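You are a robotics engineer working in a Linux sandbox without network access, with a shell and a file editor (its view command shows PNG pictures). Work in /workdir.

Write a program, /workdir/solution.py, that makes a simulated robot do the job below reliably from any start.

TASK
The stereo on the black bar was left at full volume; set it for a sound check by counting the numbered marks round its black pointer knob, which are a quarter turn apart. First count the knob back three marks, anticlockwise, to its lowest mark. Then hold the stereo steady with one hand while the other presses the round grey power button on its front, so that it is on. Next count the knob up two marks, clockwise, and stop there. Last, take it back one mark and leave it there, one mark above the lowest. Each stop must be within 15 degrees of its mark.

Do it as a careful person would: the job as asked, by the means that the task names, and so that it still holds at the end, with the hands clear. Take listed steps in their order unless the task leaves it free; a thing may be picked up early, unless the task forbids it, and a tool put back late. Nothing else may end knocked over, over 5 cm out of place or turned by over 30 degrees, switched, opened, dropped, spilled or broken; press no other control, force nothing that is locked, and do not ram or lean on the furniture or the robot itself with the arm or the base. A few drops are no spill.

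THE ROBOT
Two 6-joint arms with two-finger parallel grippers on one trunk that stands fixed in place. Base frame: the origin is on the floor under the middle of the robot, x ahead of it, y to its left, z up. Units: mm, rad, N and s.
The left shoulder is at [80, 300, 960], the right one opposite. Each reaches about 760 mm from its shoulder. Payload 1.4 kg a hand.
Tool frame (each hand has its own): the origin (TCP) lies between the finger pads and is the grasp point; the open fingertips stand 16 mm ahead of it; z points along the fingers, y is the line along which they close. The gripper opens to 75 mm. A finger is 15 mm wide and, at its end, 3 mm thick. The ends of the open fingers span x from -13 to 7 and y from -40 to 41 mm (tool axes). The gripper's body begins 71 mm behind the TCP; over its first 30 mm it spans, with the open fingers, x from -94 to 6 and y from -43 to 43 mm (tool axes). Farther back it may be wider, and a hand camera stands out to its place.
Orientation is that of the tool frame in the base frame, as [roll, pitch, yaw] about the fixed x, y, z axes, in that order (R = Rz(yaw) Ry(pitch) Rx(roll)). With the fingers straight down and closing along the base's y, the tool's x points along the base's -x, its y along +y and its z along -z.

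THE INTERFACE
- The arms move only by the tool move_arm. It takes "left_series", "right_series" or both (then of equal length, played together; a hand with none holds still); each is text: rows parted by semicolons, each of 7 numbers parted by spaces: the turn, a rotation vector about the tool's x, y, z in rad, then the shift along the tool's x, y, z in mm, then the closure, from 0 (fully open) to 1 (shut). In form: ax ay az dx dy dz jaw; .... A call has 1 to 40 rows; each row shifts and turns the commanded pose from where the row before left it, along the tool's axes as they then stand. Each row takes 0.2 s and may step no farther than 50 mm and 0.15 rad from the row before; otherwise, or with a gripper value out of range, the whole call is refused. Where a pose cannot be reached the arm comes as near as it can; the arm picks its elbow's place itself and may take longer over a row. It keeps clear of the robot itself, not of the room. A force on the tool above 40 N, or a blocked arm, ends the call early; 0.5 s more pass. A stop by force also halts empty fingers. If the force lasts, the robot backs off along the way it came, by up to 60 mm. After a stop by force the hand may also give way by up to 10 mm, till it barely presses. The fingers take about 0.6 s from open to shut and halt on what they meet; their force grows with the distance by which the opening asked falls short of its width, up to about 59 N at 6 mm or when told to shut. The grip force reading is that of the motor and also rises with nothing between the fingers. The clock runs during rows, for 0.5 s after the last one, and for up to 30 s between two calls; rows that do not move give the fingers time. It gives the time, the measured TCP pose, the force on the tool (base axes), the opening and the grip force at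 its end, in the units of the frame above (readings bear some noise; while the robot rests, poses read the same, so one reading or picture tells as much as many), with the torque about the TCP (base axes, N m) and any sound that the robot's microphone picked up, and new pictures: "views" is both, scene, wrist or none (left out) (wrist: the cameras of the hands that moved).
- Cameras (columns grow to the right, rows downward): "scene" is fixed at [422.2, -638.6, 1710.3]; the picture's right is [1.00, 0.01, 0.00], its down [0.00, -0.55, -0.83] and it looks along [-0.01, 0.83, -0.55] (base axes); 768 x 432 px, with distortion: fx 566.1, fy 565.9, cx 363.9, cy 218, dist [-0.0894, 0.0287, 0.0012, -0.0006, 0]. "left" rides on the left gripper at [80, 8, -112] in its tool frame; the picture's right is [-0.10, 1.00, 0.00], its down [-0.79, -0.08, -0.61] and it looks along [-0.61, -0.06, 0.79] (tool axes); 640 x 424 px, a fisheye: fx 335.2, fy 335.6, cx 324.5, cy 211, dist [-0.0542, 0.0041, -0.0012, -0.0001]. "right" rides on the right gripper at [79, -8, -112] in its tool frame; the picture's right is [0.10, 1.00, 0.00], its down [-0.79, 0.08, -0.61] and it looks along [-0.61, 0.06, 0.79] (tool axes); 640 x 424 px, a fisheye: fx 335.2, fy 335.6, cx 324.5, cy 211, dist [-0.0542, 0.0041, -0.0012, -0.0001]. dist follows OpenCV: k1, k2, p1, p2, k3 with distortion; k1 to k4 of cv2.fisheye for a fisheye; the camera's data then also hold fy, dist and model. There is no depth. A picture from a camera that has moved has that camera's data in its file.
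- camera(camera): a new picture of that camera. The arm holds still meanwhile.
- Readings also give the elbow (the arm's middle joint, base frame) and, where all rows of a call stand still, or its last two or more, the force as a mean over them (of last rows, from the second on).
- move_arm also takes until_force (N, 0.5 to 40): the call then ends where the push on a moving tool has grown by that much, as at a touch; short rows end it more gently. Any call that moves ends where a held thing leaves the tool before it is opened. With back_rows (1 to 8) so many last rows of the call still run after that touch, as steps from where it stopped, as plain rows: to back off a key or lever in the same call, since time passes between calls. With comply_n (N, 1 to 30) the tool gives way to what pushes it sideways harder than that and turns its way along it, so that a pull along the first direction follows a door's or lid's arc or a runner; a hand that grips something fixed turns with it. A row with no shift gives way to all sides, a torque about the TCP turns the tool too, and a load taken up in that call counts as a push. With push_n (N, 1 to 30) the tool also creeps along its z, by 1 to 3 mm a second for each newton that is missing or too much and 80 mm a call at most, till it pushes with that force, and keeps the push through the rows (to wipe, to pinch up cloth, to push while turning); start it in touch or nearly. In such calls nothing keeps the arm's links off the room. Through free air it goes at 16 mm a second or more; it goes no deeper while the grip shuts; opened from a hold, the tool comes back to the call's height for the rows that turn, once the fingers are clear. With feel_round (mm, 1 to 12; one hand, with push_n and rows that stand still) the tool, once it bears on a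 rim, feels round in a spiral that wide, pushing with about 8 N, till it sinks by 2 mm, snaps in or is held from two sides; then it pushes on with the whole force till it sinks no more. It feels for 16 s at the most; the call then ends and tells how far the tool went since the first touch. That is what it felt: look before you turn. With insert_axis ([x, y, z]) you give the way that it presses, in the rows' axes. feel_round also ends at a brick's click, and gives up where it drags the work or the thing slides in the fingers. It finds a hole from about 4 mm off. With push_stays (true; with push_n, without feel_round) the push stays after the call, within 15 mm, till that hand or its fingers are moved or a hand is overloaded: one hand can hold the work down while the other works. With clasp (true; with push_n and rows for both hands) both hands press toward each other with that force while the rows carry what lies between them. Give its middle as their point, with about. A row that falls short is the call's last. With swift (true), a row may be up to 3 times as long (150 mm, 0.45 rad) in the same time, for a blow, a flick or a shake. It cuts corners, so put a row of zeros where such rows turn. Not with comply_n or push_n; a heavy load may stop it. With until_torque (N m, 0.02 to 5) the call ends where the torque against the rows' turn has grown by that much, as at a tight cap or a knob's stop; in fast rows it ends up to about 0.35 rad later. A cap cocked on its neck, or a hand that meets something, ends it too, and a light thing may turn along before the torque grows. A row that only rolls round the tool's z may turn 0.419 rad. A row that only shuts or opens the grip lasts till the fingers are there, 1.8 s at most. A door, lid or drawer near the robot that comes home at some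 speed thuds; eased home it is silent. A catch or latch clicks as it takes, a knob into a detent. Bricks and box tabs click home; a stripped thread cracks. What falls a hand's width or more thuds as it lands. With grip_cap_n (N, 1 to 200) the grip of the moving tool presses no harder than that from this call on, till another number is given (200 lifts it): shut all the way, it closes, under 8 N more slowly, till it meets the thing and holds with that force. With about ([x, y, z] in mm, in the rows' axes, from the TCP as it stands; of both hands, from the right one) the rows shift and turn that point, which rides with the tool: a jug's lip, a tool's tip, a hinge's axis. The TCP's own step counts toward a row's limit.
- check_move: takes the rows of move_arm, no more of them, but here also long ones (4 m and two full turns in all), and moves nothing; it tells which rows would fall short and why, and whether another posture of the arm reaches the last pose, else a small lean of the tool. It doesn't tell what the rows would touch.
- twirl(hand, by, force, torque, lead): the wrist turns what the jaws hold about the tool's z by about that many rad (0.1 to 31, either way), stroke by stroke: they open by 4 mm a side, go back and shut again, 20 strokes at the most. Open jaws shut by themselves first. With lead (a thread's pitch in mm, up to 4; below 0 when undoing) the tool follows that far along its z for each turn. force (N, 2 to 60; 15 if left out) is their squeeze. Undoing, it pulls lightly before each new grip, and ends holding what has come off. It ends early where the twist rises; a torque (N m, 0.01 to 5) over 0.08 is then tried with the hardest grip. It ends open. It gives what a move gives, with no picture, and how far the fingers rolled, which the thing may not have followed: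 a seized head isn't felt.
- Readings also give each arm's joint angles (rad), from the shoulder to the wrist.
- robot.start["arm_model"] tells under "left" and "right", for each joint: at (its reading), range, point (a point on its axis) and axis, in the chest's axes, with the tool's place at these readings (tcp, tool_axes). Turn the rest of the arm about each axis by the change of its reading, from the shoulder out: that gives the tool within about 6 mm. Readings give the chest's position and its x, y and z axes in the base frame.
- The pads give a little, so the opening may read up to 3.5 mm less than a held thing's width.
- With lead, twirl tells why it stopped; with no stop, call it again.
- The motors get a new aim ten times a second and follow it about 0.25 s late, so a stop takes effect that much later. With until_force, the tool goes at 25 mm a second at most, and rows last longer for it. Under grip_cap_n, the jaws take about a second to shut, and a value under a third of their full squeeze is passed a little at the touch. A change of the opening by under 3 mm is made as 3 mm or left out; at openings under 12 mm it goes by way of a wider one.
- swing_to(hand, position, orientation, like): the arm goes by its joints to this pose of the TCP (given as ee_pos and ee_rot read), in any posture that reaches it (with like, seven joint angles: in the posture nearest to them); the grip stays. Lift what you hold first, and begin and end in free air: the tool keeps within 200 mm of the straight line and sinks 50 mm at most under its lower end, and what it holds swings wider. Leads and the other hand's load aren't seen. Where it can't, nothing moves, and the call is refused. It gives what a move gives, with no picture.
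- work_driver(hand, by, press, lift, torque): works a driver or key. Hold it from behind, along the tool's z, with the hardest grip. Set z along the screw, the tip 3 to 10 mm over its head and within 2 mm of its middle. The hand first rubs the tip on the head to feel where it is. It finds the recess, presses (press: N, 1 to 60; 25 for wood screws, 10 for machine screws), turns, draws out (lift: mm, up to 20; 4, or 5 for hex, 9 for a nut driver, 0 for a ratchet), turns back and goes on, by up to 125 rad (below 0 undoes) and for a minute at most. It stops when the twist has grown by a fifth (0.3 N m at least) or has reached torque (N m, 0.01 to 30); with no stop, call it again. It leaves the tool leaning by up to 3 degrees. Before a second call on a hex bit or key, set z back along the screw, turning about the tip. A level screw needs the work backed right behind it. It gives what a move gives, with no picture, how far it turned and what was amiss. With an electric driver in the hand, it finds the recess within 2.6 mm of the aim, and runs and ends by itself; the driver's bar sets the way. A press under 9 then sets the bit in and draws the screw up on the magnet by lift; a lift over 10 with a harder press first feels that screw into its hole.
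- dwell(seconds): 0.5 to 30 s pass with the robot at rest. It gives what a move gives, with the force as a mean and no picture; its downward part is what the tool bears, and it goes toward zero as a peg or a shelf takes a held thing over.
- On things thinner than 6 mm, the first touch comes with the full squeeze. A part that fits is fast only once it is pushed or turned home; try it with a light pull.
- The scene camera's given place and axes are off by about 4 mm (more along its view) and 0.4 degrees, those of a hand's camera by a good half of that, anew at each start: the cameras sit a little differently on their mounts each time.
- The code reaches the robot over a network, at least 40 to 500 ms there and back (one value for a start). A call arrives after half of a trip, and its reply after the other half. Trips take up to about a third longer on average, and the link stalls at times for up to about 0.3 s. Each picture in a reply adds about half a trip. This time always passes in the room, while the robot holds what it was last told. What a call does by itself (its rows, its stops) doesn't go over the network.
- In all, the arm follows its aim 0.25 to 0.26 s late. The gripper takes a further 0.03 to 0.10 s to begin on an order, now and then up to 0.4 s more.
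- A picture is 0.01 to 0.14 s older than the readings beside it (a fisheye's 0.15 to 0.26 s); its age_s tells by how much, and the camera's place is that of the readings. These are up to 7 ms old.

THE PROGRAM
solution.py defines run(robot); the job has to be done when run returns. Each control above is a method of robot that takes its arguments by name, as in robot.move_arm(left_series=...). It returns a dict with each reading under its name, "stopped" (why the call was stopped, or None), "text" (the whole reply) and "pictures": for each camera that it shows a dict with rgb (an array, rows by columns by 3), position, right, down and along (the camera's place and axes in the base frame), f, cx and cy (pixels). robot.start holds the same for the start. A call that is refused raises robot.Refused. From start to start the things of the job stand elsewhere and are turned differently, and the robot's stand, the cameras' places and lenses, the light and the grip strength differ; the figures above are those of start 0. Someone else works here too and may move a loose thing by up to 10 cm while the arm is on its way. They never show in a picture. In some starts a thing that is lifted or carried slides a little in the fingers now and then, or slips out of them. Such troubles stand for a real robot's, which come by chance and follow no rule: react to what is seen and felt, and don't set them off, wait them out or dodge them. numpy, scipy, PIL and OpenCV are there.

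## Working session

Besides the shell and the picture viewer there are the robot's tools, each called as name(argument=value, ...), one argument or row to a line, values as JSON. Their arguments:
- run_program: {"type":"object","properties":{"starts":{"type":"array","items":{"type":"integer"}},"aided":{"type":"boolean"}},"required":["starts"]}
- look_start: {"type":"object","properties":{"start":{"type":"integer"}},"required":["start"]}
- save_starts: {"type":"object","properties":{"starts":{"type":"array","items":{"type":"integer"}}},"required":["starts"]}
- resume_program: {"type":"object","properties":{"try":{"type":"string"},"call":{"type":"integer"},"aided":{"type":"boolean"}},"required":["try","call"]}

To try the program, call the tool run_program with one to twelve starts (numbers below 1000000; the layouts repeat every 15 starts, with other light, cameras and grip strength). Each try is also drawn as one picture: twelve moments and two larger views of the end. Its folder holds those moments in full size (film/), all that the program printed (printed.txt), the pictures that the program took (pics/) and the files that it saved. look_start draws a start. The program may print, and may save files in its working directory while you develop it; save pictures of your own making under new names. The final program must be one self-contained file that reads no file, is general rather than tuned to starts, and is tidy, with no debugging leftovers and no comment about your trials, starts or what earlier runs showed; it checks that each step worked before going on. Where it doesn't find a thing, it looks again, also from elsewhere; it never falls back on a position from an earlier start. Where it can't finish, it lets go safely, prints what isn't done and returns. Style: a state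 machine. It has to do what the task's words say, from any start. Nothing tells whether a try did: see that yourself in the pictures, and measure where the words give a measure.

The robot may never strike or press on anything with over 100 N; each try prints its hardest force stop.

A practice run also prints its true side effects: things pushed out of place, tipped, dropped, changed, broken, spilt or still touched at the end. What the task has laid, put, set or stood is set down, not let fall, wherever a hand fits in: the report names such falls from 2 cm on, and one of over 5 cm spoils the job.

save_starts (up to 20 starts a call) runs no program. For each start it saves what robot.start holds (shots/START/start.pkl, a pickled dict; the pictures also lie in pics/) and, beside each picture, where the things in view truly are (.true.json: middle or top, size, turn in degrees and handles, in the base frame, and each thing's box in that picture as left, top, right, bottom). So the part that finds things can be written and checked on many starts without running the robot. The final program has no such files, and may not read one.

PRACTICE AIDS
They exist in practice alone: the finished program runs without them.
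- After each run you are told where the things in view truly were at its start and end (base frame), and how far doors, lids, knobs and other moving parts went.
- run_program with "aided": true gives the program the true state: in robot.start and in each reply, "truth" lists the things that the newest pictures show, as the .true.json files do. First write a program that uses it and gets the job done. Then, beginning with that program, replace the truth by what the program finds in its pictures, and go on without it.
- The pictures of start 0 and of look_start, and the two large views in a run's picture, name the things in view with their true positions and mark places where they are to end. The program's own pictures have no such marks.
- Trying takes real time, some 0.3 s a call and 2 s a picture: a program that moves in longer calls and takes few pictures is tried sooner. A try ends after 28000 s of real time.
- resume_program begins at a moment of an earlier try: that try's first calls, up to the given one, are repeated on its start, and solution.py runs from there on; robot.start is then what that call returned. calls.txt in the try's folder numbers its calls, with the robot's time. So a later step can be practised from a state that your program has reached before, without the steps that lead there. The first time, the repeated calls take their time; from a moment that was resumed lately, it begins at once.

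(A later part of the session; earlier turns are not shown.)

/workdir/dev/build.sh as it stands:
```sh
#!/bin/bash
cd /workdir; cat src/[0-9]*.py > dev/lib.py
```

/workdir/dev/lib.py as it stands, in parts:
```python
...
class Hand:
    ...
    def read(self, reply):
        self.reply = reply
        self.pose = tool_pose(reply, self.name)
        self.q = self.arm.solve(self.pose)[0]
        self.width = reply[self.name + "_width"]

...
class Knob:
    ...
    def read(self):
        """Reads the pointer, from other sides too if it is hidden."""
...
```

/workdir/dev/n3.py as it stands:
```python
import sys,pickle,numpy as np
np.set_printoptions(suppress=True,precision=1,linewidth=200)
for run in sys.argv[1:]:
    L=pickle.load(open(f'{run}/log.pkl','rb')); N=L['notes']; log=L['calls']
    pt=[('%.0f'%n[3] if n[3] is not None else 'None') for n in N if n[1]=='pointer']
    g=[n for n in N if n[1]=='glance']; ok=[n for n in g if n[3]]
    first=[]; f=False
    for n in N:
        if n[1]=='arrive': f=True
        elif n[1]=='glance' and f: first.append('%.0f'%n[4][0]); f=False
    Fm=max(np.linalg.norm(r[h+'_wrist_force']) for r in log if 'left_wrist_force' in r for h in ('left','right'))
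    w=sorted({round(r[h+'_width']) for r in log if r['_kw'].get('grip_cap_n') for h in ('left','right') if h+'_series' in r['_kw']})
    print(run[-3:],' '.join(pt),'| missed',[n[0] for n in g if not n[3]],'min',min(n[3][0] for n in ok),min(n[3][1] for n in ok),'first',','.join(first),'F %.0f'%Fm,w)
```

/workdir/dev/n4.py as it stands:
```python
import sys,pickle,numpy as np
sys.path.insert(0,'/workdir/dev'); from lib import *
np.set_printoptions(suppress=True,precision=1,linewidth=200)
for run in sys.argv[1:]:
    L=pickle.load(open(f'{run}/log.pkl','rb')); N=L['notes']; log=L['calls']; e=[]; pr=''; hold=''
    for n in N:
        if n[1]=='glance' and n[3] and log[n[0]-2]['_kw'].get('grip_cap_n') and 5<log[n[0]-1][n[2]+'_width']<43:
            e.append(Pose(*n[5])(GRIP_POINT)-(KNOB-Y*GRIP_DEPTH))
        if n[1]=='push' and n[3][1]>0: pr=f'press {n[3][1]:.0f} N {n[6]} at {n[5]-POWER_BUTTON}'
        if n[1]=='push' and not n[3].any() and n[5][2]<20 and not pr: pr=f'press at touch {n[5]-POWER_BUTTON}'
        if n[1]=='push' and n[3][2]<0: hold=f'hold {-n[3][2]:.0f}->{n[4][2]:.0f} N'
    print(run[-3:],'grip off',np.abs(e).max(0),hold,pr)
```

```bash
cd /workdir; cat src/20_vision.py src/22_fingers.py src/25_bar.py
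```

```text
# ------------------------------------------------------------------ vision

# Hull of one finger in the tool frame; y counts outward from its pad.
FINGER_HULL = np.array([[10, -2, 19], [10, 6, 19], [-5, -2, 19], [15, 30, -52],
                        [15, 30, -75], [-35, -2, -70], [15, -2, -70]], float)


class View:
    """A picture with its lens; a hand's own gripper is masked out."""

    def __init__(self, picture, tool=None, opening=0.0, mount_error=np.zeros(3)):
        self.lens = picture
        self.camera = Pose(square_up([picture[k] for k in ("right", "down", "along")]),
                           picture["position"])
        self.tool, self.opening = tool, opening
        self.rgb = cv2.GaussianBlur(picture["rgb"].astype(np.float32), (0, 0), 0.8)
        self.grey = self.rgb.mean(axis=2)
        self.green = 3 * self.rgb[..., 1] - 1.5 * (self.rgb[..., 0] + self.rgb[..., 2])
        self.shade = np.log(self.grey + 8)
        self.free = np.zeros(self.grey.shape, np.uint8)
        self.free[4:-4, 4:-4] = 1
        if tool is not None:
            self.mount = (tool.inverse() @ self.camera).shifted(mount_error)
            self.mask_gripper()

    def mask_gripper(self):
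        to_camera = self.mount.inverse()
        body = [(x, y, z) for x in (8, -30) for y in (-45, 0, 45) for z in (-62, -100)]
        parts = [(FINGER_HULL + Y * self.opening / 2) * (1, side, 1) for side in (1, -1)]
        for part in parts + [body]:
            hull = cv2.convexHull(self.project(to_camera(part)).astype(np.int32))
            cv2.fillConvexPoly(self.free, hull, 0)
        self.free = cv2.erode(self.free, np.ones((7, 7)))

    def project(self, points):
        """Pixels of points given in the camera's frame."""
        lens, d = self.lens, self.lens["dist"]
        x, y, z = np.moveaxis(points, -1, 0)
        if lens["model"] == "fisheye":
            radius = np.hypot(x, y) + 1e-9
            angle = np.minimum(np.arctan2(radius, z), 1.5)
            a = angle * angle
            scale = angle * (1 + a * (d[0] + a * (d[1] + a * (d[2] + a * d[3])))) / radius
            x, y = x * scale, y * scale
        else:
            z = np.maximum(z, 0.5 * np.hypot(x, y) + 1e-9)
            x, y = x / z, y / z
            a = x * x + y * y
            scale = 1 + a * (d[0] + a * (d[1] + a * d[4]))
            x, y = (x * scale + 2 * d[2] * x * y + d[3] * (a + 2 * x * x),
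                    y * scale + 2 * d[3] * x * y + d[2] * (a + 2 * y * y))
        return np.stack([lens["f"] * x + lens["cx"], lens["fy"] * y + lens["cy"]], axis=-1)

    def ray(self, pixel):
        """Direction of a pixel in the camera's frame."""
        fit = least_squares(lambda v: self.project(np.r_[v, 1.0]) - pixel, np.zeros(2))
        return unit(np.r_[fit.x, 1.0])

    @staticmethod
    def nearest(image, pixels):
        at = np.rint(pixels).astype(int)
        return image[np.clip(at[..., 1], 0, image.shape[0] - 1),
                     np.clip(at[..., 0], 0, image.shape[1] - 1)]

    @staticmethod
    def sample(image, pixels):
        return map_coordinates(image, [pixels[..., 1], pixels[..., 0]], order=1, mode="nearest")

    def find_edges(self, image, points, along, brighter, reach):
        """Searches across model edges (camera frame) for the steepest rise.

        Gives the pixels found, the edges' normals and the rise there (0: none).
        """
        pixels = self.project(points)
        tangent = unit(self.project(points + along) - pixels)
        normal = tangent[:, ::-1] * (1, -1)
        normal *= np.sign(((self.project(points + brighter) - pixels) * normal).sum(1))[:, None]
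        steps = np.arange(-reach - 1, reach + 1.01, 0.5)
        line = pixels[:, None] + normal[:, None] * steps[:, None]
        profile = sum(self.sample(image, line + k * tangent[:, None]) for k in (-1, 0, 1)) / 3
        rise = profile[:, 2:] - profile[:, :-2]
        best = rise[:, 1:-1].argmax(axis=1) + 1
        before, peak, after = (rise[np.arange(len(best)), best + k] for k in (-1, 0, 1))
        offset = steps[best + 1] + 0.25 * (before - after) / np.minimum(before - 2 * peak + after, -1e-6)
        is_peak = (peak >= before) & (peak >= after)
        return pixels + normal * (offset * is_peak)[:, None], normal, peak * is_peak


def rectangle_edges(rectangle, step):
    """Rows of x, z and the outward normal along a rectangle."""
    left, right, bottom, top = rectangle
    rows = []
    for x in np.linspace(left + 3, right - 3, int((right - left) / step) + 1):
        rows += [(x, bottom, 0, -1), (x, top, 0, 1)]
    for z in np.linspace(bottom + 3, top - 3, int((top - bottom) / step * 1.5) + 1):
        rows += [(left, z, -1, 0), (right, z, 1, 0)]
    return np.array(rows)


class PanelModel:
    """The edges on the stereo's front: outline, display, knob and green key."""

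    OUTLINE, SCREEN, DISC, KEY = range(4)

    def __init__(self):
        angles = np.radians(np.arange(0, 360, 9))
        rim = np.column_stack([np.sin(angles), np.cos(angles)])
        parts = [rectangle_edges(PANEL, 10), rectangle_edges(DISPLAY, 6),
                 np.hstack([KNOB[::2] + KNOB_RADIUS * rim, rim]), rectangle_edges(PLAY_KEY, 6)]
        rows = np.vstack(parts)
        self.part = np.concatenate([np.full(len(part), k) for k, part in enumerate(parts)])
        self.points = np.outer(rows[:, 0], X) + np.outer(rows[:, 1], Z)
        self.outward = np.outer(rows[:, 2], X) + np.outer(rows[:, 3], Z)
        self.height = np.array([0, 0, KNOB_DISC_HEIGHT, KEY_HEIGHT])[self.part]
        self.brighter = self.outward * np.array([-1, 1, 1, -1])[self.part, None]
        # Lit letters blur the display's long edges, so these don't count in judging a fit.
        self.telling = (self.part != self.SCREEN) | (np.abs(rows[:, 0] - np.mean(DISPLAY[:2])) > 44)

    def silhouette(self, seen):
        """The edge points for a camera that has the panel at pose `seen`."""
        far_side = ((seen.inverse().p - self.points) * self.outward).sum(axis=1) < 0
        return self.points - np.outer(self.height * far_side, Y)

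    def score(self, view, rotations, positions, band):
        """How well each of many panel poses (camera frame) matches the picture."""
        use = np.flatnonzero(self.telling & (self.part != self.KEY))[::2]
        step = self.brighter[use] * band
        pixels = [view.project(np.einsum("kij,nj->kni", rotations, self.points[use] + side)
                               + positions[:, None]) for side in (step, -step)]
        contrast = view.nearest(view.shade, pixels[0]) - view.nearest(view.shade, pixels[1])
        free = view.nearest(view.free, pixels[0]) * view.nearest(view.free, pixels[1])
        weight = np.where(self.part[use] == self.OUTLINE, 1.0, 2.0)
        return (np.tanh(contrast / 0.5) * free) @ weight / weight.sum()

    def edges(self, view, seen, reach):
        points = self.silhouette(seen)
        arguments = (seen(points), np.cross(self.outward, Y) @ seen.R.T, self.brighter @ seen.R.T, reach)
        pixels, normals, rise = view.find_edges(view.grey, *arguments)
        key = self.part == self.KEY
        pixels[key], _, rise[key] = (found[key] for found in view.find_edges(view.green, *arguments))
        visible = view.nearest(view.free, view.project(seen(points))) > 0
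        return points, pixels, normals, visible, visible & (rise > 2)

    def refine(self, view, seen, expected, lean):
        """Fits the pose to the edges. `lean` is the likely error of `expected`'s axes."""
        pixels_per_mm = view.lens["f"] / np.linalg.norm(seen.p)
        for reach in np.clip(pixels_per_mm * np.array([4, 3, 2.5, 1.5, 1]), 2, 5).round():
            points, pixels, normals, visible, found = self.edges(view, seen, reach)

            def moved(x, base=seen):
                return Pose(turn(x[:3] / 200) @ base.R, base.p + x[3:])

            def misses(pose):
                return ((view.project(pose(points)) - pixels) * normals).sum(axis=1)

            def residual(x):
                pose = moved(x)
                miss = misses(pose)[found] / (reach / 5)
                robust = np.sign(miss) * np.sqrt(np.log1p(miss * miss))
                return np.r_[robust, turn_vector(expected.R.T @ pose.R) / lean, 0.02 * x]

            seen = moved(least_squares(residual, np.zeros(6), max_nfev=12).x)
        matched = found & (np.abs(misses(seen)) < 0.8)
        return Sighting(view, seen, self.part[self.telling], visible[self.telling], matched[self.telling])

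    def search(self, view, last_place=None):
        """Looks for the panel anywhere within reach, taking each green spot for its key."""
        greenness = cv2.GaussianBlur((view.rgb[..., 1] - view.rgb[..., ::2].max(axis=2))
                                     / (view.grey + 30), (0, 0), 1.0) * view.free
        rows, columns = np.nonzero((greenness == maximum_filter(greenness, 11)) & (greenness > 0.03))
        guesses = [guess for k in np.argsort(-greenness[rows, columns])[:12]
                   for guess in self.guesses(view, np.array([columns[k], rows[k]]))]
        for count in (12, 3):
            guesses = [self.polish(view, pose) for _, pose in sorted(guesses, key=lambda g: -g[0])[:count]]
        poses = [pose for _, pose in guesses] + ([view.camera.inverse() @ last_place] if last_place else [])
        lean = np.radians([1.0, 1.5, 10.0] if view.tool is None else [4.0, 4.0, 10.0])
        return best_of([self.refine(view, pose, pose, lean) for pose in poses], 0.55)

    def guesses(self, view, pixel):
        """Scores and poses of the upright panels that best fit with the green key near a pixel."""
        key = np.array([np.mean(PLAY_KEY[:2]), -KEY_HEIGHT, np.mean(PLAY_KEY[2:])])
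        rolls = (0.0,) if view.tool is None else np.radians([-6, -3, 0, 3, 6])
        headings = turn(np.outer(np.radians(np.arange(-170, -9, 2.5)), Z))
        for offset in ((0, 0), (2, 0), (-2, 0), (0, 2), (0, -2)):
            ray = view.ray(pixel + offset)
            spots = np.outer(np.geomspace(100, 2500, 110), ray)
            spots = spots[(np.abs(view.camera(spots) - WORKSPACE_MIDDLE) < WORKSPACE_HALF).all(axis=1)]
            axes = np.vstack([turn(ray * roll) @ view.camera.R.T @ headings for roll in rolls])
            axes = axes[axes[:, :, 1] @ ray > 0.1]
            if len(spots) and len(axes):
                rotations = np.repeat(axes, len(spots), axis=0)
                positions = np.tile(spots, (len(axes), 1)) - rotations @ key
                scores = self.score(view, rotations, positions, 5.0)
                yield scores.max(), Pose(rotations[scores.argmax()], positions[scores.argmax()])

    def polish(self, view, seen):
        """Improves a rough pose by ever finer grids over place and heading; gives score and pose."""
        grid = np.array(list(product((-2, -1, 0, 1, 2), repeat=4)))
        for size in (1.0, 0.5):
            rotations = seen.R @ turn(np.outer(grid[:, 3], Z) * 0.03 * size)
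            positions = seen.p + size * (grid[:, :2] @ [3 * X, 3 * Y] + np.outer(grid[:, 2], 0.015 * seen.p))
            scores = self.score(view, rotations, positions, 4.0)
            seen = Pose(rotations[scores.argmax()], positions[scores.argmax()])
        return scores.max(), seen

    def track(self, view, expected, span):
        """Finds the panel near the expected pose; the camera may be turned by up to `span`."""
        grid = np.linspace(-span, span, 2 * int(np.ceil(span / 0.014)) + 1)
        turns = turn(np.array(list(product(grid, grid, 0.8 * grid[::2]))))
        rotations = np.tile(turns @ expected.R, (3, 1, 1))
        positions = np.vstack([turns @ (expected.p + depth * expected.R[:, 1]) for depth in (-12, 0, 12)])
        scores = self.score(view, rotations, positions, 3.0)
        start = Pose(rotations[scores.argmax()], positions[scores.argmax()])
        return best_of([self.refine(view, pose, expected, np.radians(3.0)) for pose in (start, expected)], 0.7)


class Sighting:
    """The panel as fitted in one picture."""

    def __init__(self, view, seen, part, visible, matched):
        self.view, self.seen = view, seen
        self.matches = int(matched.sum())
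        self.share = self.matches / max(int(visible.sum()), 1)
        inner = part != PanelModel.OUTLINE
        self.plausible = self.matches >= 40 and matched[inner].sum() >= max(10, 0.4 * visible[inner].sum())

    def upright_panel(self):
        """The panel's pose, set upright. A hand's camera is itself tilted, so it is the pivot then."""
        panel = self.view.camera @ self.seen
        return panel.turned(np.cross(panel.R[:, 2], Z), panel.p if self.view.tool is None else self.view.camera.p)

    def patch(self, image, points):
        """Values of an image at panel points, and which of them are in plain view."""
        pixels = self.view.project(self.seen(points))
        return self.view.sample(image, pixels), self.view.nearest(self.view.free, pixels) > 0


def best_of(sightings, least_share):
    good = [sighting for sighting in sightings if sighting.plausible and sighting.share > least_share]
    return max(good, key=lambda sighting: sighting.matches, default=None)


# Outer and inner edge of a finger as its hand's camera sees them; y counts outward from the pad.
FINGER_EDGES = (np.array([[6.5, 3.1, 13.0], [6.5, 7.55, -12.2], [6.5, 15.0, -30.0]]),
                np.array([[-8.8, -0.05, 11.0], [-26.5, 0.7, -10.0], [-47.3, 2.25, -32.0]]))


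def find_mount_error(view):
    """How far a hand's camera sits off its given place, from the outline of the fingers; or None."""
    points, along, outward, edge_of = [], [], [], []
    for number, (side, (sense, corners)) in enumerate(product((1, -1), zip((1, -1), FINGER_EDGES))):
        for a, b in zip(corners, corners[1:]):
            for point in np.linspace(a, b, 10)[1:-1]:
                points.append((point + Y * view.opening / 2) * (1, side, 1))
                along.append(unit(b - a) * (1, side, 1))
                outward.append(Y * side * sense)
                edge_of.append(number)
    points = view.mount.inverse()(points)
    along, outward = along @ view.mount.R, outward @ view.mount.R

    shifts = np.array(list(product(np.arange(-9, 9.1), np.arange(-9, 9.1), np.arange(-12, 12.1, 3))))
    outside, inside = (view.nearest(view.shade, view.project(points + step + shifts[:, None]))
                       for step in (outward, -outward))
    shift = shifts[np.tanh((outside - inside) / 0.7).sum(axis=1).argmax()]
    for reach in (4, 2, 2):
        pixels, normals, rise = view.find_edges(view.grey, points + shift, along, outward, reach)

        def misses(x):
            return ((view.project(points + x) - pixels) * normals).sum(axis=1)

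        shift = least_squares(lambda x: np.r_[misses(x)[rise > 6], 0.05 * x], shift,
                              loss="cauchy", f_scale=0.1 * reach).x
    matched = (rise > 6) & (np.abs(misses(shift)) < 0.7)
    per_edge = np.bincount(edge_of, matched)
    return -view.mount.R @ shift if per_edge.min() >= 3 and per_edge.sum() >= 36 else None


def read_pointer(sighting, expected):
    """The angle of the white line on the knob's ridge, up to a third of a turn from the expected; or None."""
    angles = np.radians(np.arange(-180.0, 180.0))[:, None, None]
    radial, across = X * np.sin(angles) + Z * np.cos(angles), X * np.cos(angles) - Z * np.sin(angles)
    line = KNOB - Y * RIDGE_HEIGHT + radial * np.linspace(6, 16.5, 8)[:, None]
    (middle, free), (left, _), (right, _) = (sighting.patch(sighting.view.shade, line + across * side)
                                             for side in (0, -2.6, 2.6))
    contrast = np.percentile((middle - np.maximum(left, right)) * free, 30, axis=1)
    contrast[np.abs(wrap(angles.ravel() - expected)) > 2 * np.pi / 3] = 0
    best = contrast.argmax()
    if contrast[best] < 0.25:
        return None
    near = np.arange(-14, 15)
    profile = (middle - (left + right) / 2).mean(axis=1).take(best + near, mode="wrap")
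    weight = np.maximum(profile - 0.4 * profile.max(), 1e-9)
    return wrap(angles[best, 0, 0] + np.radians(near @ weight / weight.sum()))


def display_is_lit(sighting):
    """Whether bright letters stand on the dark display, as they do when the stereo is on."""
    left, right, bottom, top = DISPLAY
    points = [(x, 0, z) for x in np.arange(left + 12, right - 12) for z in np.arange(bottom + 5, top - 4)]
    green, free = sighting.patch(sighting.view.rgb[..., 1], np.array(points))
    return free.mean() > 0.3 and np.ptp(np.percentile(green[free], (5, 90))) > 50


def find_bar_edge(view, panel):
    """The bar's front edge as (inward normal, offset) in the panel's frame, or None.

    Going outward over the bar's top, the edge is the first long straight line
    at which the picture darkens. Missing it gives a slat below, which errs on the safe side.
    """
    seen = view.camera.inverse() @ panel
    eye = seen.inverse().p
    along, depths = np.arange(-340.0, 341, 8), np.arange(40.0, -340, -2)
    grid = along[:, None] * X + depths[:, None, None] * Y + STEREO_FOOT * Z
    best_energy, edge = 0.0, None
    for angle in np.radians(np.arange(-25, 25.1, 0.5)):
        R = turn(Z * angle)
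        points = grid @ R.T
        pixels = view.project(seen(points))
        usable = view.nearest(view.free, pixels) > 0
        for height in (0, 30, 60, 90, 115):
            above = points + (eye - points) * height / (eye[2] - STEREO_FOOT)
            usable &= (np.abs(above[..., 0]) > 212) | (above[..., 1] < -10)
        shade = view.sample(view.shade, pixels)
        usable = usable[:-4] & usable[4:]
        drops = np.ma.median(np.ma.array(shade[:-4] - shade[4:], mask=~usable), axis=1).filled(0)
        drops *= usable.sum(axis=1) >= 16
        energy, lines = np.tanh((drops / 0.3) ** 2).sum(), np.flatnonzero(drops > 0.17)
        if energy > best_energy and len(lines):
            best_energy, edge = energy, (R @ Y, depths[lines[0] + 4])
    return edge
```

```bash
cd /workdir; cat src/30_arm.py src/40_plan.py src/50_hand.py
```

```text
# -------------------------------------------------------------- kinematics

# Balls (x, y, z, radius) that enclose a hand, in its tool frame.
FINGER_BALLS = np.array([[0, 2, 7, 9], [-2, 4, -8, 10], [-6, 9, -33, 17], [-8, 11, -58, 20]], float)
LEVER_BALLS = np.array([[-45, 8, -68, 16], [-78, 8, -68, 16]], float)
HAND_BALLS = np.array([[x, y, -86, 19] for x in (-10, -44, -78) for y in (-27, 27)]
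                      + [[-44, 0, -120, 33], [-44, 0, -160, 36], [10, 0, -118, 10],
                         [35, 0, -118, 10], [58, 0, -118, 10]], float)
CAMERA_RADIUS = 19.0
DRAWN_IN = np.array([-0.8, 1.9, 1.25, np.pi / 2, 0.0])    # all joints but the first, at home


class Arm:
    """Forward and inverse kinematics: yaw, three pitch joints, wrist swing and roll."""

    def __init__(self, start, hand):
        self.hand, model = hand, start["arm_model"][hand]
        self.joints = [k for k, axis in enumerate(model["axis"]) if np.any(axis)]
        self.limits = np.array(model["range"])[self.joints]
        chest = Pose(square_up(start["chest axes"]), start["chest position"])
        upright = np.array([0, 0, 0, 0, np.pi / 2, 0])
        moved, points, axes = chest, [], []
        for k, angle in zip(self.joints, upright):
            axis, point = unit(np.array(model["axis"][k])), np.array(model["point"][k])
            points.append(moved(point))
            axes.append(moved.R @ axis)
            moved = moved @ Pose().turned(axis * (angle - model["at"][k]), point)
        base, shoulder, elbow, wrist, swing, roll = points
        self.side = np.sign(axes[0][2])
        self.base = np.array([base[0], base[1], shoulder[2]])
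        self.offset = shoulder[0] - base[0]
        self.upper = elbow[2] - shoulder[2]
        self.fore = np.linalg.norm(wrist - elbow)
        self.kink = np.arctan2(elbow[0] - wrist[0], wrist[2] - elbow[2])
        self.link = swing[2] - wrist[2]
        self.tcp = (moved(model["tcp"]) - (roll[0], roll[1], swing[2])) * (1, 0, 1)
        eye = tool_pose(start, hand).inverse()(start["pictures"][hand]["position"])
        self.camera_ball = np.r_[eye + (5, 0, -7), CAMERA_RADIUS]
        self.home = np.r_[self.solve(tool_pose(start, hand))[0][0], DRAWN_IN]
        self.at_home = self.balls(self.home, FULL_OPENING)

    def chain(self, q):
        """The tool's pose and the places of shoulder, elbow, wrist and wrist motor."""
        def pitched(angle):
            return np.array([np.sin(angle), 0, np.cos(angle)])

        plane = Pose(turn(Z * self.side * q[0]), self.base)
        pitch = q[1] + q[2] + q[3]
        shoulder = X * self.offset
        elbow = shoulder + self.upper * pitched(q[1])
        wrist = elbow + self.fore * pitched(q[1] + q[2] - self.kink)
        centre = wrist + self.link * pitched(pitch)
        R = Rotation.from_euler("YXZ", [pitch, self.side * (q[4] - np.pi / 2), self.side * q[5]]).as_matrix()
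        motor = centre + 62 * pitched(pitch - np.pi / 2)
        return plane @ Pose(R, centre + R @ self.tcp), plane([shoulder, elbow, wrist, motor])

    def tool(self, q):
        return self.chain(q)[0]

    def solve(self, tool):
        """Joint angles for a tool pose, elbow up, and how far (rad) they are from any limit."""
        centre = tool(-self.tcp) - self.base
        yaw = np.arctan2(centre[1], centre[0])
        M = turn(-Z * yaw) @ tool.R
        pitch = np.arctan2(M[0, 2], M[2, 2]) % (2 * np.pi)
        swing, roll = np.arcsin(np.clip(-M[1, 2], -1, 1)), np.arctan2(M[1, 0], M[1, 1])
        out = np.hypot(centre[0], centre[1]) - self.offset - self.link * np.sin(pitch)
        up = centre[2] - self.link * np.cos(pitch)
        cosine = (out * out + up * up - self.upper ** 2 - self.fore ** 2) / (2 * self.upper * self.fore)
        bend = np.arccos(np.clip(cosine, -1, 1))
        lift = np.arctan2(out, up) - np.arctan2(self.fore * np.sin(bend), self.upper + self.fore * np.cos(bend))
        q = np.array([self.side * yaw, lift, bend + self.kink, pitch - lift - bend - self.kink,
                      np.pi / 2 + self.side * swing, self.side * roll])
        stretch = (1 - cosine) * 1.3
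        return q, min(stretch, np.pi / 2 - abs(swing) - 0.25,
                      (q - self.limits[:, 0]).min(), (self.limits[:, 1] - q).min())

    def balls(self, q, opening, fingers=True):
        """Balls (x, y, z, radius) that enclose the arm."""
        tool, (shoulder, elbow, wrist, motor) = self.chain(q)
        jaw = np.vstack([FINGER_BALLS, LEVER_BALLS] if fingers else LEVER_BALLS) + (0, opening / 2, 0, 0)
        hand = np.vstack([jaw, jaw * (1, -1, 1, 1), HAND_BALLS, self.camera_ball])
        links = np.vstack([np.linspace(shoulder, elbow, 5), np.linspace(elbow, wrist, 6)[1:], motor])
        radii = np.r_[hand[:, 3], np.full(len(links), 42.0)]
        return np.column_stack([np.vstack([tool(hand[:, :3]), links]), radii])


# ---------------------------------------------------------------- planning

GRIP_POINT = np.array([-1.0, 0.0, 9.0])    # tool point that is put on the knob's axis
FINGERTIP = np.array([1.0, 0.0, 15.5])     # tool point that presses the button
FINGER_EDGE = np.array([7.0, 0.0, 16.0])   # tool point that bears on the stereo's top
GRIP_DEPTH = 17.0                          # the grip point's distance from the panel
KNOB_OPENING = 62.0
MOST_ROLL = np.pi / 4 + 0.1                # the hand rolls up to this far to either side of upright
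NEAR, FAR_OFF = 20.0, 60.0                 # distances from the work for aiming and for a first look
HOVER = 30.0                               # height over the stereo from which the holding hand sinks


def facing(tilt, yaw=0.0):
    """Tool axes that point into the stereo, tilted down, with the camera underneath."""
    return turn(Z * yaw) @ turn(-X * tilt) @ np.column_stack([-Z, -X, Y])


def placed(R, tool_point, target):
    return Pose(R, target - R @ tool_point)


def knob_pose(tilt, roll, standoff=0.0):
    """The tool at the knob, rolled round the knob's axis."""
    return placed(turn(Y * roll) @ facing(tilt), GRIP_POINT, KNOB - Y * (GRIP_DEPTH + standoff))


def box_distance(points, low, high):
    beyond = np.maximum(np.subtract(low, points), np.subtract(points, high))
    return np.linalg.norm(np.maximum(beyond, 0), axis=1) + np.minimum(beyond.max(axis=1), 0)


def gap(balls, other_balls):
    distances = np.linalg.norm(balls[:, None, :3] - other_balls[:, :3], axis=2)
    return (distances - balls[:, 3:] - other_balls[:, 3]).min()


class Site:
    """The stereo with its tape lid and knob, the bar under it and the room kept free for the speakers beside it."""

    def __init__(self, panel, bar_edge):
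        self.panel, self.to_panel = panel, panel.inverse()
        self.inward, self.edge = bar_edge

    def clearance(self, balls):
        far, points = 1e4, self.to_panel(balls[:, :3])
        on_bar = np.column_stack([np.abs(points[:, 0]), points @ self.inward - self.edge, points[:, 2]])
        distances = [box_distance(points, (-200, 0, STEREO_FOOT), (200, 260, STEREO_TOP)),
                     box_distance(points, (-72, 12, 0), (72, 140, 74)),
                     box_distance(points - KNOB, (-20, -RIDGE_HEIGHT, -20), (20, 0, 20)),
                     box_distance(on_bar, (-far, 0, -far), (far, far, STEREO_FOOT)),
                     box_distance(on_bar, (345, 20, -far), (far, far, 290))]
        return (np.min(distances, axis=0) - balls[:, 3]).min()


class Stance:
    """How one arm does a step, and what it has to spare.

    From home the hand passes the poses of `way_in` to those of its `work`, which it leaves
    in the direction `away`. The ease is 1 with all the wanted joint travel and clearance,
    and below 0 if the step can't be done.
    """

    def __init__(self, site, arm, tilt, way_in, work, away, opening, liking):
        self.arm, self.tilt, self.way_in, self.work, self.away = arm, tilt, way_in, work, away
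        solutions = [arm.solve(site.panel @ pose) for pose in way_in + work]
        self.ease = min(1.0, min(spare for _, spare in solutions) / 0.3)
        if self.ease > 0:
            first = solutions[0][0]
            balls = [arm.balls(q, opening) for q in np.linspace(np.r_[first[0], DRAWN_IN], first, 7)[:-1]]
            balls += [arm.balls(q, opening, fingers=False) for q, _ in solutions]
            self.at_work, self.swept = balls[-1], np.vstack(balls)
            self.ease = min(self.ease, site.clearance(self.swept) / 25)
        self.merit = self.ease + liking


def feasible(stances, arms, count):
    """The best stances that keep clear of the other arm at its home."""
    stances = sorted((s for s in stances if s.ease > 0), key=lambda s: -s.merit)[:count]
    for stance in stances:
        other = next(arm for arm in arms if arm is not stance.arm)
        stance.merit -= max(0.0, stance.ease - gap(stance.swept, other.at_home) / 50)
    return [s for s in stances if s.merit > -0.3]


def plan_knob(site, arms, best_tilt):
    """The stance with which a stroke on the knob has most to spare."""
    stances = []
    for arm, tilt in product(arms, np.radians(np.arange(-15, 41, 2.5))):
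        work = [knob_pose(tilt, roll, standoff)
                for standoff in (NEAR + 10, 0) for roll in np.linspace(-MOST_ROLL, MOST_ROLL, 5)]
        liking = -0.2 * abs(tilt - best_tilt)
        stances.append(Stance(site, arm, tilt, [knob_pose(tilt, 0, FAR_OFF)], work, -Y, KNOB_OPENING, liking))
    stances = feasible(stances, arms, 20)
    if not stances:
        raise Failed("neither arm has room to turn the knob")
    return max(stances, key=lambda s: s.merit)


def plan_power(site, arms, best_tilt):
    """Stances for holding the stereo down and for pressing its power button."""
    holds, presses = [], []
    for arm in arms:
        stances = []
        for tilt, yaw, x, y in product(np.radians([0, 5, 10, 15, 25, 35, 45]), np.radians(np.arange(-60, 61, 15)),
                                       (-150, 150), (30, 50, 70)):
            contact = placed(facing(tilt, yaw), FINGER_EDGE, np.array([x, y, STEREO_TOP]))
            hover = contact.shifted(Z * HOVER)
            front = hover.shifted(-Y * (y + 70))
            lookout = front.shifted(-Z * 90 * max(0.6 - tilt, 0))    # low enough to have the panel in view
            liking = 0.003 * (y - 70) - 0.15 * abs(yaw) - 0.4 * abs(tilt - best_tilt - 0.15)
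            stances.append(Stance(site, arm, tilt, [lookout, front], [hover, contact], Z, 0.0, liking))
        holds += feasible(stances, arms, 60)
        stances = []
        for tilt, yaw in product(np.radians(np.arange(-20, 36, 5)), np.radians(np.arange(-35, 36, 5))):
            contact = placed(facing(tilt, yaw), FINGERTIP, POWER_BUTTON)
            front, near = contact.shifted(-Y * FAR_OFF), contact.shifted(-Y * NEAR)
            liking = -0.5 * abs(yaw) - 0.3 * abs(tilt - best_tilt + 0.15)
            stances.append(Stance(site, arm, tilt, [front], [near, contact], -Y, 0.0, liking))
        presses += feasible(stances, arms, 12)
    pairs = []
    for hold, press in product(holds, presses):
        if hold.arm is not press.arm:
            apart = min(1.0, gap(hold.at_work, press.swept) / 60)
            if apart > 0.3:
                pairs.append((min(hold.merit, press.merit, apart) + 0.3 * (hold.merit + press.merit), hold, press))
    if not pairs:
        raise Failed("the arms have no room to hold the stereo and press its button")
    return max(pairs, key=lambda pair: pair[0])[1:]


# ------------------------------------------------------------------ motion

PLAY = np.array([2, 7.5, 5.5, 3.5, 2.5, 3]) / 1000    # rad by which friction lets a joint trail its command
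STIFFNESS = np.array([80, 80, 80, 10, 10, 10])        # of the joints, N m per rad
MOST_ROWS = 40
GRIP_FORCE = 20
SIGHTING_OPENING = 44.0                               # both fingers then stand well in the camera's view
MODEL = PanelModel()


def difference(pose, other):
    """Distance and angle between two poses."""
    return np.linalg.norm(other.p - pose.p), np.linalg.norm(turn_vector(pose.R.T @ other.R))


def blend(pose, other, share):
    return Pose(pose.R @ turn(share * turn_vector(pose.R.T @ other.R)), pose.p + share * (other.p - pose.p))


class Hand:
    """Drives one arm by its readings and keeps track of the panel as its camera sees it.

    The readings are off by an amount that depends on the posture, so `panel`
    is where the panel appears to be in their terms, renewed with every look.
    """

    def __init__(self, robot, name):
        self.robot, self.name, self.arm = robot, name, Arm(robot.start, name)
        self.read(robot.start)
        self.command, self.lead, self.load = self.q, np.zeros(6), np.zeros(6)
        self.opening = FULL_OPENING
        self.mount_error = np.zeros(3)
        self.panel = self.stance = None
        self.is_home = False

    def read(self, reply):
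        self.reply = reply
        self.pose = tool_pose(reply, self.name)
        self.q = self.arm.solve(self.pose)[0]
        self.width = reply[self.name + "_width"]

    def place(self):
        """The tool's pose in the panel's frame."""
        return self.panel.inverse() @ self.pose

    def force(self):
        """The force on the tool along the panel's axes."""
        return self.reply[self.name + "_wrist_force"] @ self.panel.R

    def send(self, rows, **options):
        closure = 1 - self.opening / FULL_OPENING
        series = "; ".join(" ".join(f"{value:.5f}" for value in (*row, closure)) for row in rows)
        self.read(self.robot.move_arm(**{self.name + "_series": series}, **options))

    def wait(self, rows, **options):
        self.send(np.zeros((rows, 6)), **options)

    def set_opening(self, width):
        self.opening = width
        self.wait(2, grip_cap_n=GRIP_FORCE)

    def follow(self, path):
        """Moves through joint positions; each joint's command leads it by its play."""
        last, sag = self.q, self.command - self.lead - self.q
        for first in range(0, len(path), MOST_ROWS):
            rows, command, lead = [], self.command, self.lead
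            for q in path[first:first + MOST_ROWS]:
                lead = np.clip(lead + 5 * (q - last), -PLAY, PLAY)
                step = self.arm.tool(command).inverse() @ self.arm.tool(q + sag + lead)
                rows.append(np.r_[turn_vector(step.R), step.p])
                last, command = q, q + sag + lead
            self.send(rows)
            if self.reply["stopped"]:
                self.feel_command()
                raise Failed(f"the {self.name} arm was stopped ({self.reply['stopped']})")
            self.command, self.lead = command, lead

    def levers(self):
        """For each joint, how it shifts and turns the tool (base axes) per rad."""
        tool = self.arm.tool(self.q)
        moved = [self.arm.tool(self.q + nudge) for nudge in np.eye(6) / 1000]
        return 1000 * np.array([np.r_[pose.p - tool.p, turn_vector(pose.R @ tool.R.T)] for pose in moved])

    def wind_up(self, force, torque=np.zeros(3)):
        """By how much the soft joints must be led for the tool to exert a force and a torque."""
        return self.levers() @ np.r_[np.divide(force, 1000), torque] / STIFFNESS

    def feel_command(self):
        """After a stop, reckons the commanded pose from what the tool bears."""
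        self.load = -self.wind_up(self.reply[self.name + "_wrist_force"], self.reply[self.name + "_moment"])
        self.command, self.lead = self.q + self.load, np.zeros(6)

    def joint_path(self, *stops):
        path, last = [], self.q
        for stop in stops:
            poses = [self.arm.tool(q) for q in np.linspace(last, stop, 9)]
            pace = np.max([difference(*pair) for pair in zip(poses, poses[1:])], axis=0) / (25, 0.08)
            path += list(np.linspace(last, stop, int(8 * pace.max()) + 2)[1:])
            last = stop
        return path

    def straight_path(self, *stops, step=10.0):
        path, last = [], self.pose
        for stop in stops:
            count = int(np.max(np.divide(difference(last, stop), (step, 0.08)))) + 1
            path += [self.arm.solve(blend(last, stop, k / count))[0] for k in range(1, count + 1)]
            last = stop
        return path

    def glide(self, goal):
        """Goes straight to a pose in the panel's frame; the wrist, with its small play, trims the rest."""
        for _ in range(4):
            distance, angle = difference(self.place(), goal)
            if distance < 7 and angle < 0.05 and abs(self.place().p[1] - goal.p[1]) < 1.8:
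                break
            self.follow(self.straight_path(self.panel @ goal))
        if difference(self.place(), goal)[0] > 15:
            raise Failed(f"the {self.name} hand doesn't get where it should")
        for _ in range(3):
            place, wrist = self.place(), self.levers()[3:]
            miss = np.r_[(goal.p - place.p)[::2], turn_vector(goal.R @ place.R.T)[1]]
            if np.all(np.abs(miss) < (0.9, 0.9, 0.015)):
                break
            effect = np.column_stack([wrist[:, :3] @ self.panel.R[:, ::2], wrist[:, 3:] @ self.panel.R[:, 1]])
            self.follow([self.q + np.r_[0, 0, 0, np.clip(np.linalg.solve(effect.T, miss), -0.05, 0.05)]])

    def creep(self, shift):
        """Moves slowly along the panel's axes, as far as what the hand meets allows."""
        self.follow(self.straight_path(self.pose.shifted(self.panel.R @ shift), step=3.0))

    def push(self, force):
        """Makes the hand bear on what it touches with a force given along the panel's axes."""
        load = self.wind_up(self.panel.R @ force)
        change, self.load = load - self.load, load
        self.follow(self.joint_path(*(self.q + share * change for share in (0.3, 0.6, 1.0))))

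    def photograph(self):
        self.wait(1, views="wrist")
        return View(self.reply["pictures"][self.name], self.pose, self.width, self.mount_error)

    def look(self, span=0.05):
        """Fits the panel in a new picture, if need be in a second one and with a wider search."""
        for again in (False, True):
            view = self.photograph()
            camera = self.pose @ view.mount
            sighting = MODEL.track(view, camera.inverse() @ self.panel, 0.15 if again else span)
            if again and not sighting:
                sighting = MODEL.search(view)
            if sighting:
                self.panel = camera @ sighting.seen
                return sighting
        raise Failed(f"the {self.name} hand's camera doesn't find the stereo's front")

    def arrive(self, stance, panel):
        """Goes from home along a stance's way in and takes its bearings at the first pose."""
        self.panel, self.is_home = panel, False
        self.opening, lookout = SIGHTING_OPENING, stance.way_in[0]
        q = self.arm.solve(panel @ lookout)[0]
        self.follow(self.joint_path(np.r_[q[0], DRAWN_IN], q))
        error = find_mount_error(self.look(0.12).view)
        if error is not None:
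            self.mount_error = self.mount_error + error
        if difference(self.place(), lookout)[0] > 60:
            raise Failed("the stereo is no longer where it was seen")
        self.glide(lookout)
        sighting = self.look()
        self.stance = stance
        self.follow(self.straight_path(*(self.panel @ pose for pose in stance.way_in[1:])))
        return sighting

    def withdraw(self):
        """Lets go, comes off the work and goes home."""
        if self.load.any():
            self.push(np.zeros(3))
        if self.stance:
            if self.width > self.opening + 3:
                self.set_opening(KNOB_OPENING)
            self.glide(self.place().shifted(self.stance.away * HOVER))
            self.follow(self.straight_path(*(self.panel @ pose for pose in self.stance.way_in[::-1])))
            self.stance = None
        if not self.is_home:
            self.go_home()

    def go_home(self):
        """Draws the arm in; the closing swing also makes its commanded pose known exactly."""
        self.follow(self.joint_path(np.r_[self.q[0], DRAWN_IN]))
        home, like = self.arm.tool(self.arm.home), np.zeros(7)
        like[self.arm.joints] = self.arm.home
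        try:
            self.read(self.robot.swing_to(hand=self.name, position=list(home.p), like=list(like),
                                          orientation=list(Rotation.from_matrix(home.R).as_euler("xyz"))))
            self.command, self.lead = self.arm.home, np.clip(self.arm.home - self.q, -PLAY, PLAY)
        except self.robot.Refused:
            self.follow(self.joint_path(self.arm.home))
        self.is_home = True
```

```bash
cd /workdir/dev; R=$(ls -d ../runs/016_start*); python3 n4.py $R 2>&1 | tail -50; python3 n3.py $R 2>&1 | tail -30
```

```text
151 grip off [1.3 4.4 1. ] hold 12->14 N press 2 N click at [ 1.6 -0.9 -1.6]
153 grip off [1.3 4.  2.2] hold 15->13 N press 2 N click at [-0.7 -0.3  0.3]
154 grip off [1.8 1.6 1.7] hold 12->10 N press 2 N click at [-1.  -0.2 -0.9]
157 grip off [1.6 2.  1.8] hold 12->12 N press 2 N click at [-0.1 -2.1 -2.8]
159 grip off [2.  1.6 2.2] hold 12->14 N press 2 N click at [ 0.1 -0.2  1.1]
162 grip off [1.5 1.9 1. ] hold 12->11 N press 2 N click at [-1.1 -1.5 -2. ]
151 136 44 -44 -132 -133 -45 44 44 -44 | missed [] min 78 0.85 first 15,16,4,13 F 15 [0, 1, 8, 40, 62]
153 134 44 -44 -132 -133 -44 43 43 -46 | missed [] min 74 0.81 first 16,22,9,17 F 14 [0, 8, 40, 62]
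154 135 45 -44 -131 -132 -43 43 43 -45 | missed [] min 75 0.82 first 12,15,17,13 F 14 [0, 8, 40, 62]
157 136 44 -42 -134 -135 -46 44 44 -42 | missed [] min 73 0.8 first 14,14,7,17 F 13 [0, 1, 8, 40, 62]
159 136 46 -45 -132 -132 -48 44 45 -44 | missed [] min 62 0.78 first 11,7,10,9 F 14 [0, 8, 40, 62]
162 135 44 -43 -133 -133 -43 43 44 -43 | missed [] min 72 0.82 first 11,11,8,10 F 13 [0, 8, 40, 62]
```

```bash
cd /workdir; bash dev/build.sh; awk '{ if (length($0) > 116) print FILENAME": "FNR": "length($0) }' dev/lib.py; python3 -m pyflakes dev/lib.py 2>&1 | head; python3 - <<'E'
import re,ast
s=open('dev/lib.py').read()
t=ast.parse(s)
names=set()
for n in ast.walk(t):
    if isinstance(n,(ast.FunctionDef,ast.ClassDef)): names.add(n.name)
    if isinstance(n,ast.Name) and isinstance(n.ctx,ast.Store): names.add(n.id)
    if isinstance(n,ast.Attribute) and isinstance(n.ctx,ast.Store): names.add(n.attr)
print([n for n in sorted(names) if len(re.findall(r'\b'+re.escape(n)+r'\b',s))<2])
print(len(s.splitlines()))
E
grep -n -i -E "start|trial|debug|todo|pickle|open\(" dev/lib.py
```

```text
python3.13: No module named pyflakes
['DISC', '__call__', '__matmul__', 'count_down', 'count_up', 'give_up', 'survey', 'take_back']
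1066
303:        start = Pose(rotations[scores.argmax()], positions[scores.argmax()])
304:        return best_of([self.refine(view, pose, expected, np.radians(3.0)) for pose in (start, expected)], 0.7)
438:    def __init__(self, start, hand):
439:        self.hand, model = hand, start["arm_model"][hand]
442:        chest = Pose(square_up(start["chest axes"]), start["chest position"])
459:        eye = tool_pose(start, hand).inverse()(start["pictures"][hand]["position"])
461:        self.home = np.r_[self.solve(tool_pose(start, hand))[0][0], DRAWN_IN]
667:        self.robot, self.name, self.arm = robot, name, Arm(robot.start, name)
668:        self.read(robot.start)
```

```bash
cd /workdir; python3 - <<'E'
import re
s=open('dev/lib.py').read().split('\n')
# blank-line check before top-level defs / section heads
for i,l in enumerate(s):
    if re.match(r'(def |class |# -{5})',l):
        k=0
        while s[i-1-k]=='' : k+=1
        if k!=2: print(i+1,k,repr(s[i-1-k][:50]),'|',l[:50])
    if l!=l.rstrip(): print('trail',i+1)
for i in range(len(s)-2):
    if s[i]==s[i+1]==s[i+2]=='': print('3 blanks',i+1)
print(max(map(len,s)), repr(s[-2:]))
E
```

```text
42 1 '# ------------------------------------------------' | def turn(vector):
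116 ['    Job(robot).run()', '']
```

```bash
cd /workdir; bash dev/build.sh; cp dev/lib.py solution.py; python3 -c "import ast;ast.parse(open('solution.py').read())"; tail -5 solution.py; grep -n "import\|print(" solution.py; md5sum solution.py; cp -r src src_v3
```

```text
        return State.DONE


def run(robot):
    Job(robot).run()
8:from enum import Enum
9:from itertools import chain, product
11:import cv2
12:import numpy as np
13:from scipy.ndimage import map_coordinates, maximum_filter
14:from scipy.optimize import least_squares
15:from scipy.spatial.transform import Rotation
953:                print(f"Trouble while {state.value}: {trouble}.")
1052:        print("Done." if self.is_on else "Not done: the stereo is no longer on.")
1060:                print(f"The {hand.name} hand is not clear: {trouble}.")
1061:        print("Not done: " + "; ".join(step.value for step in STEPS[STEPS.index(self.due):]) + ".")
74d1a024fb928bc4177b680d0567e82e  solution.py
```

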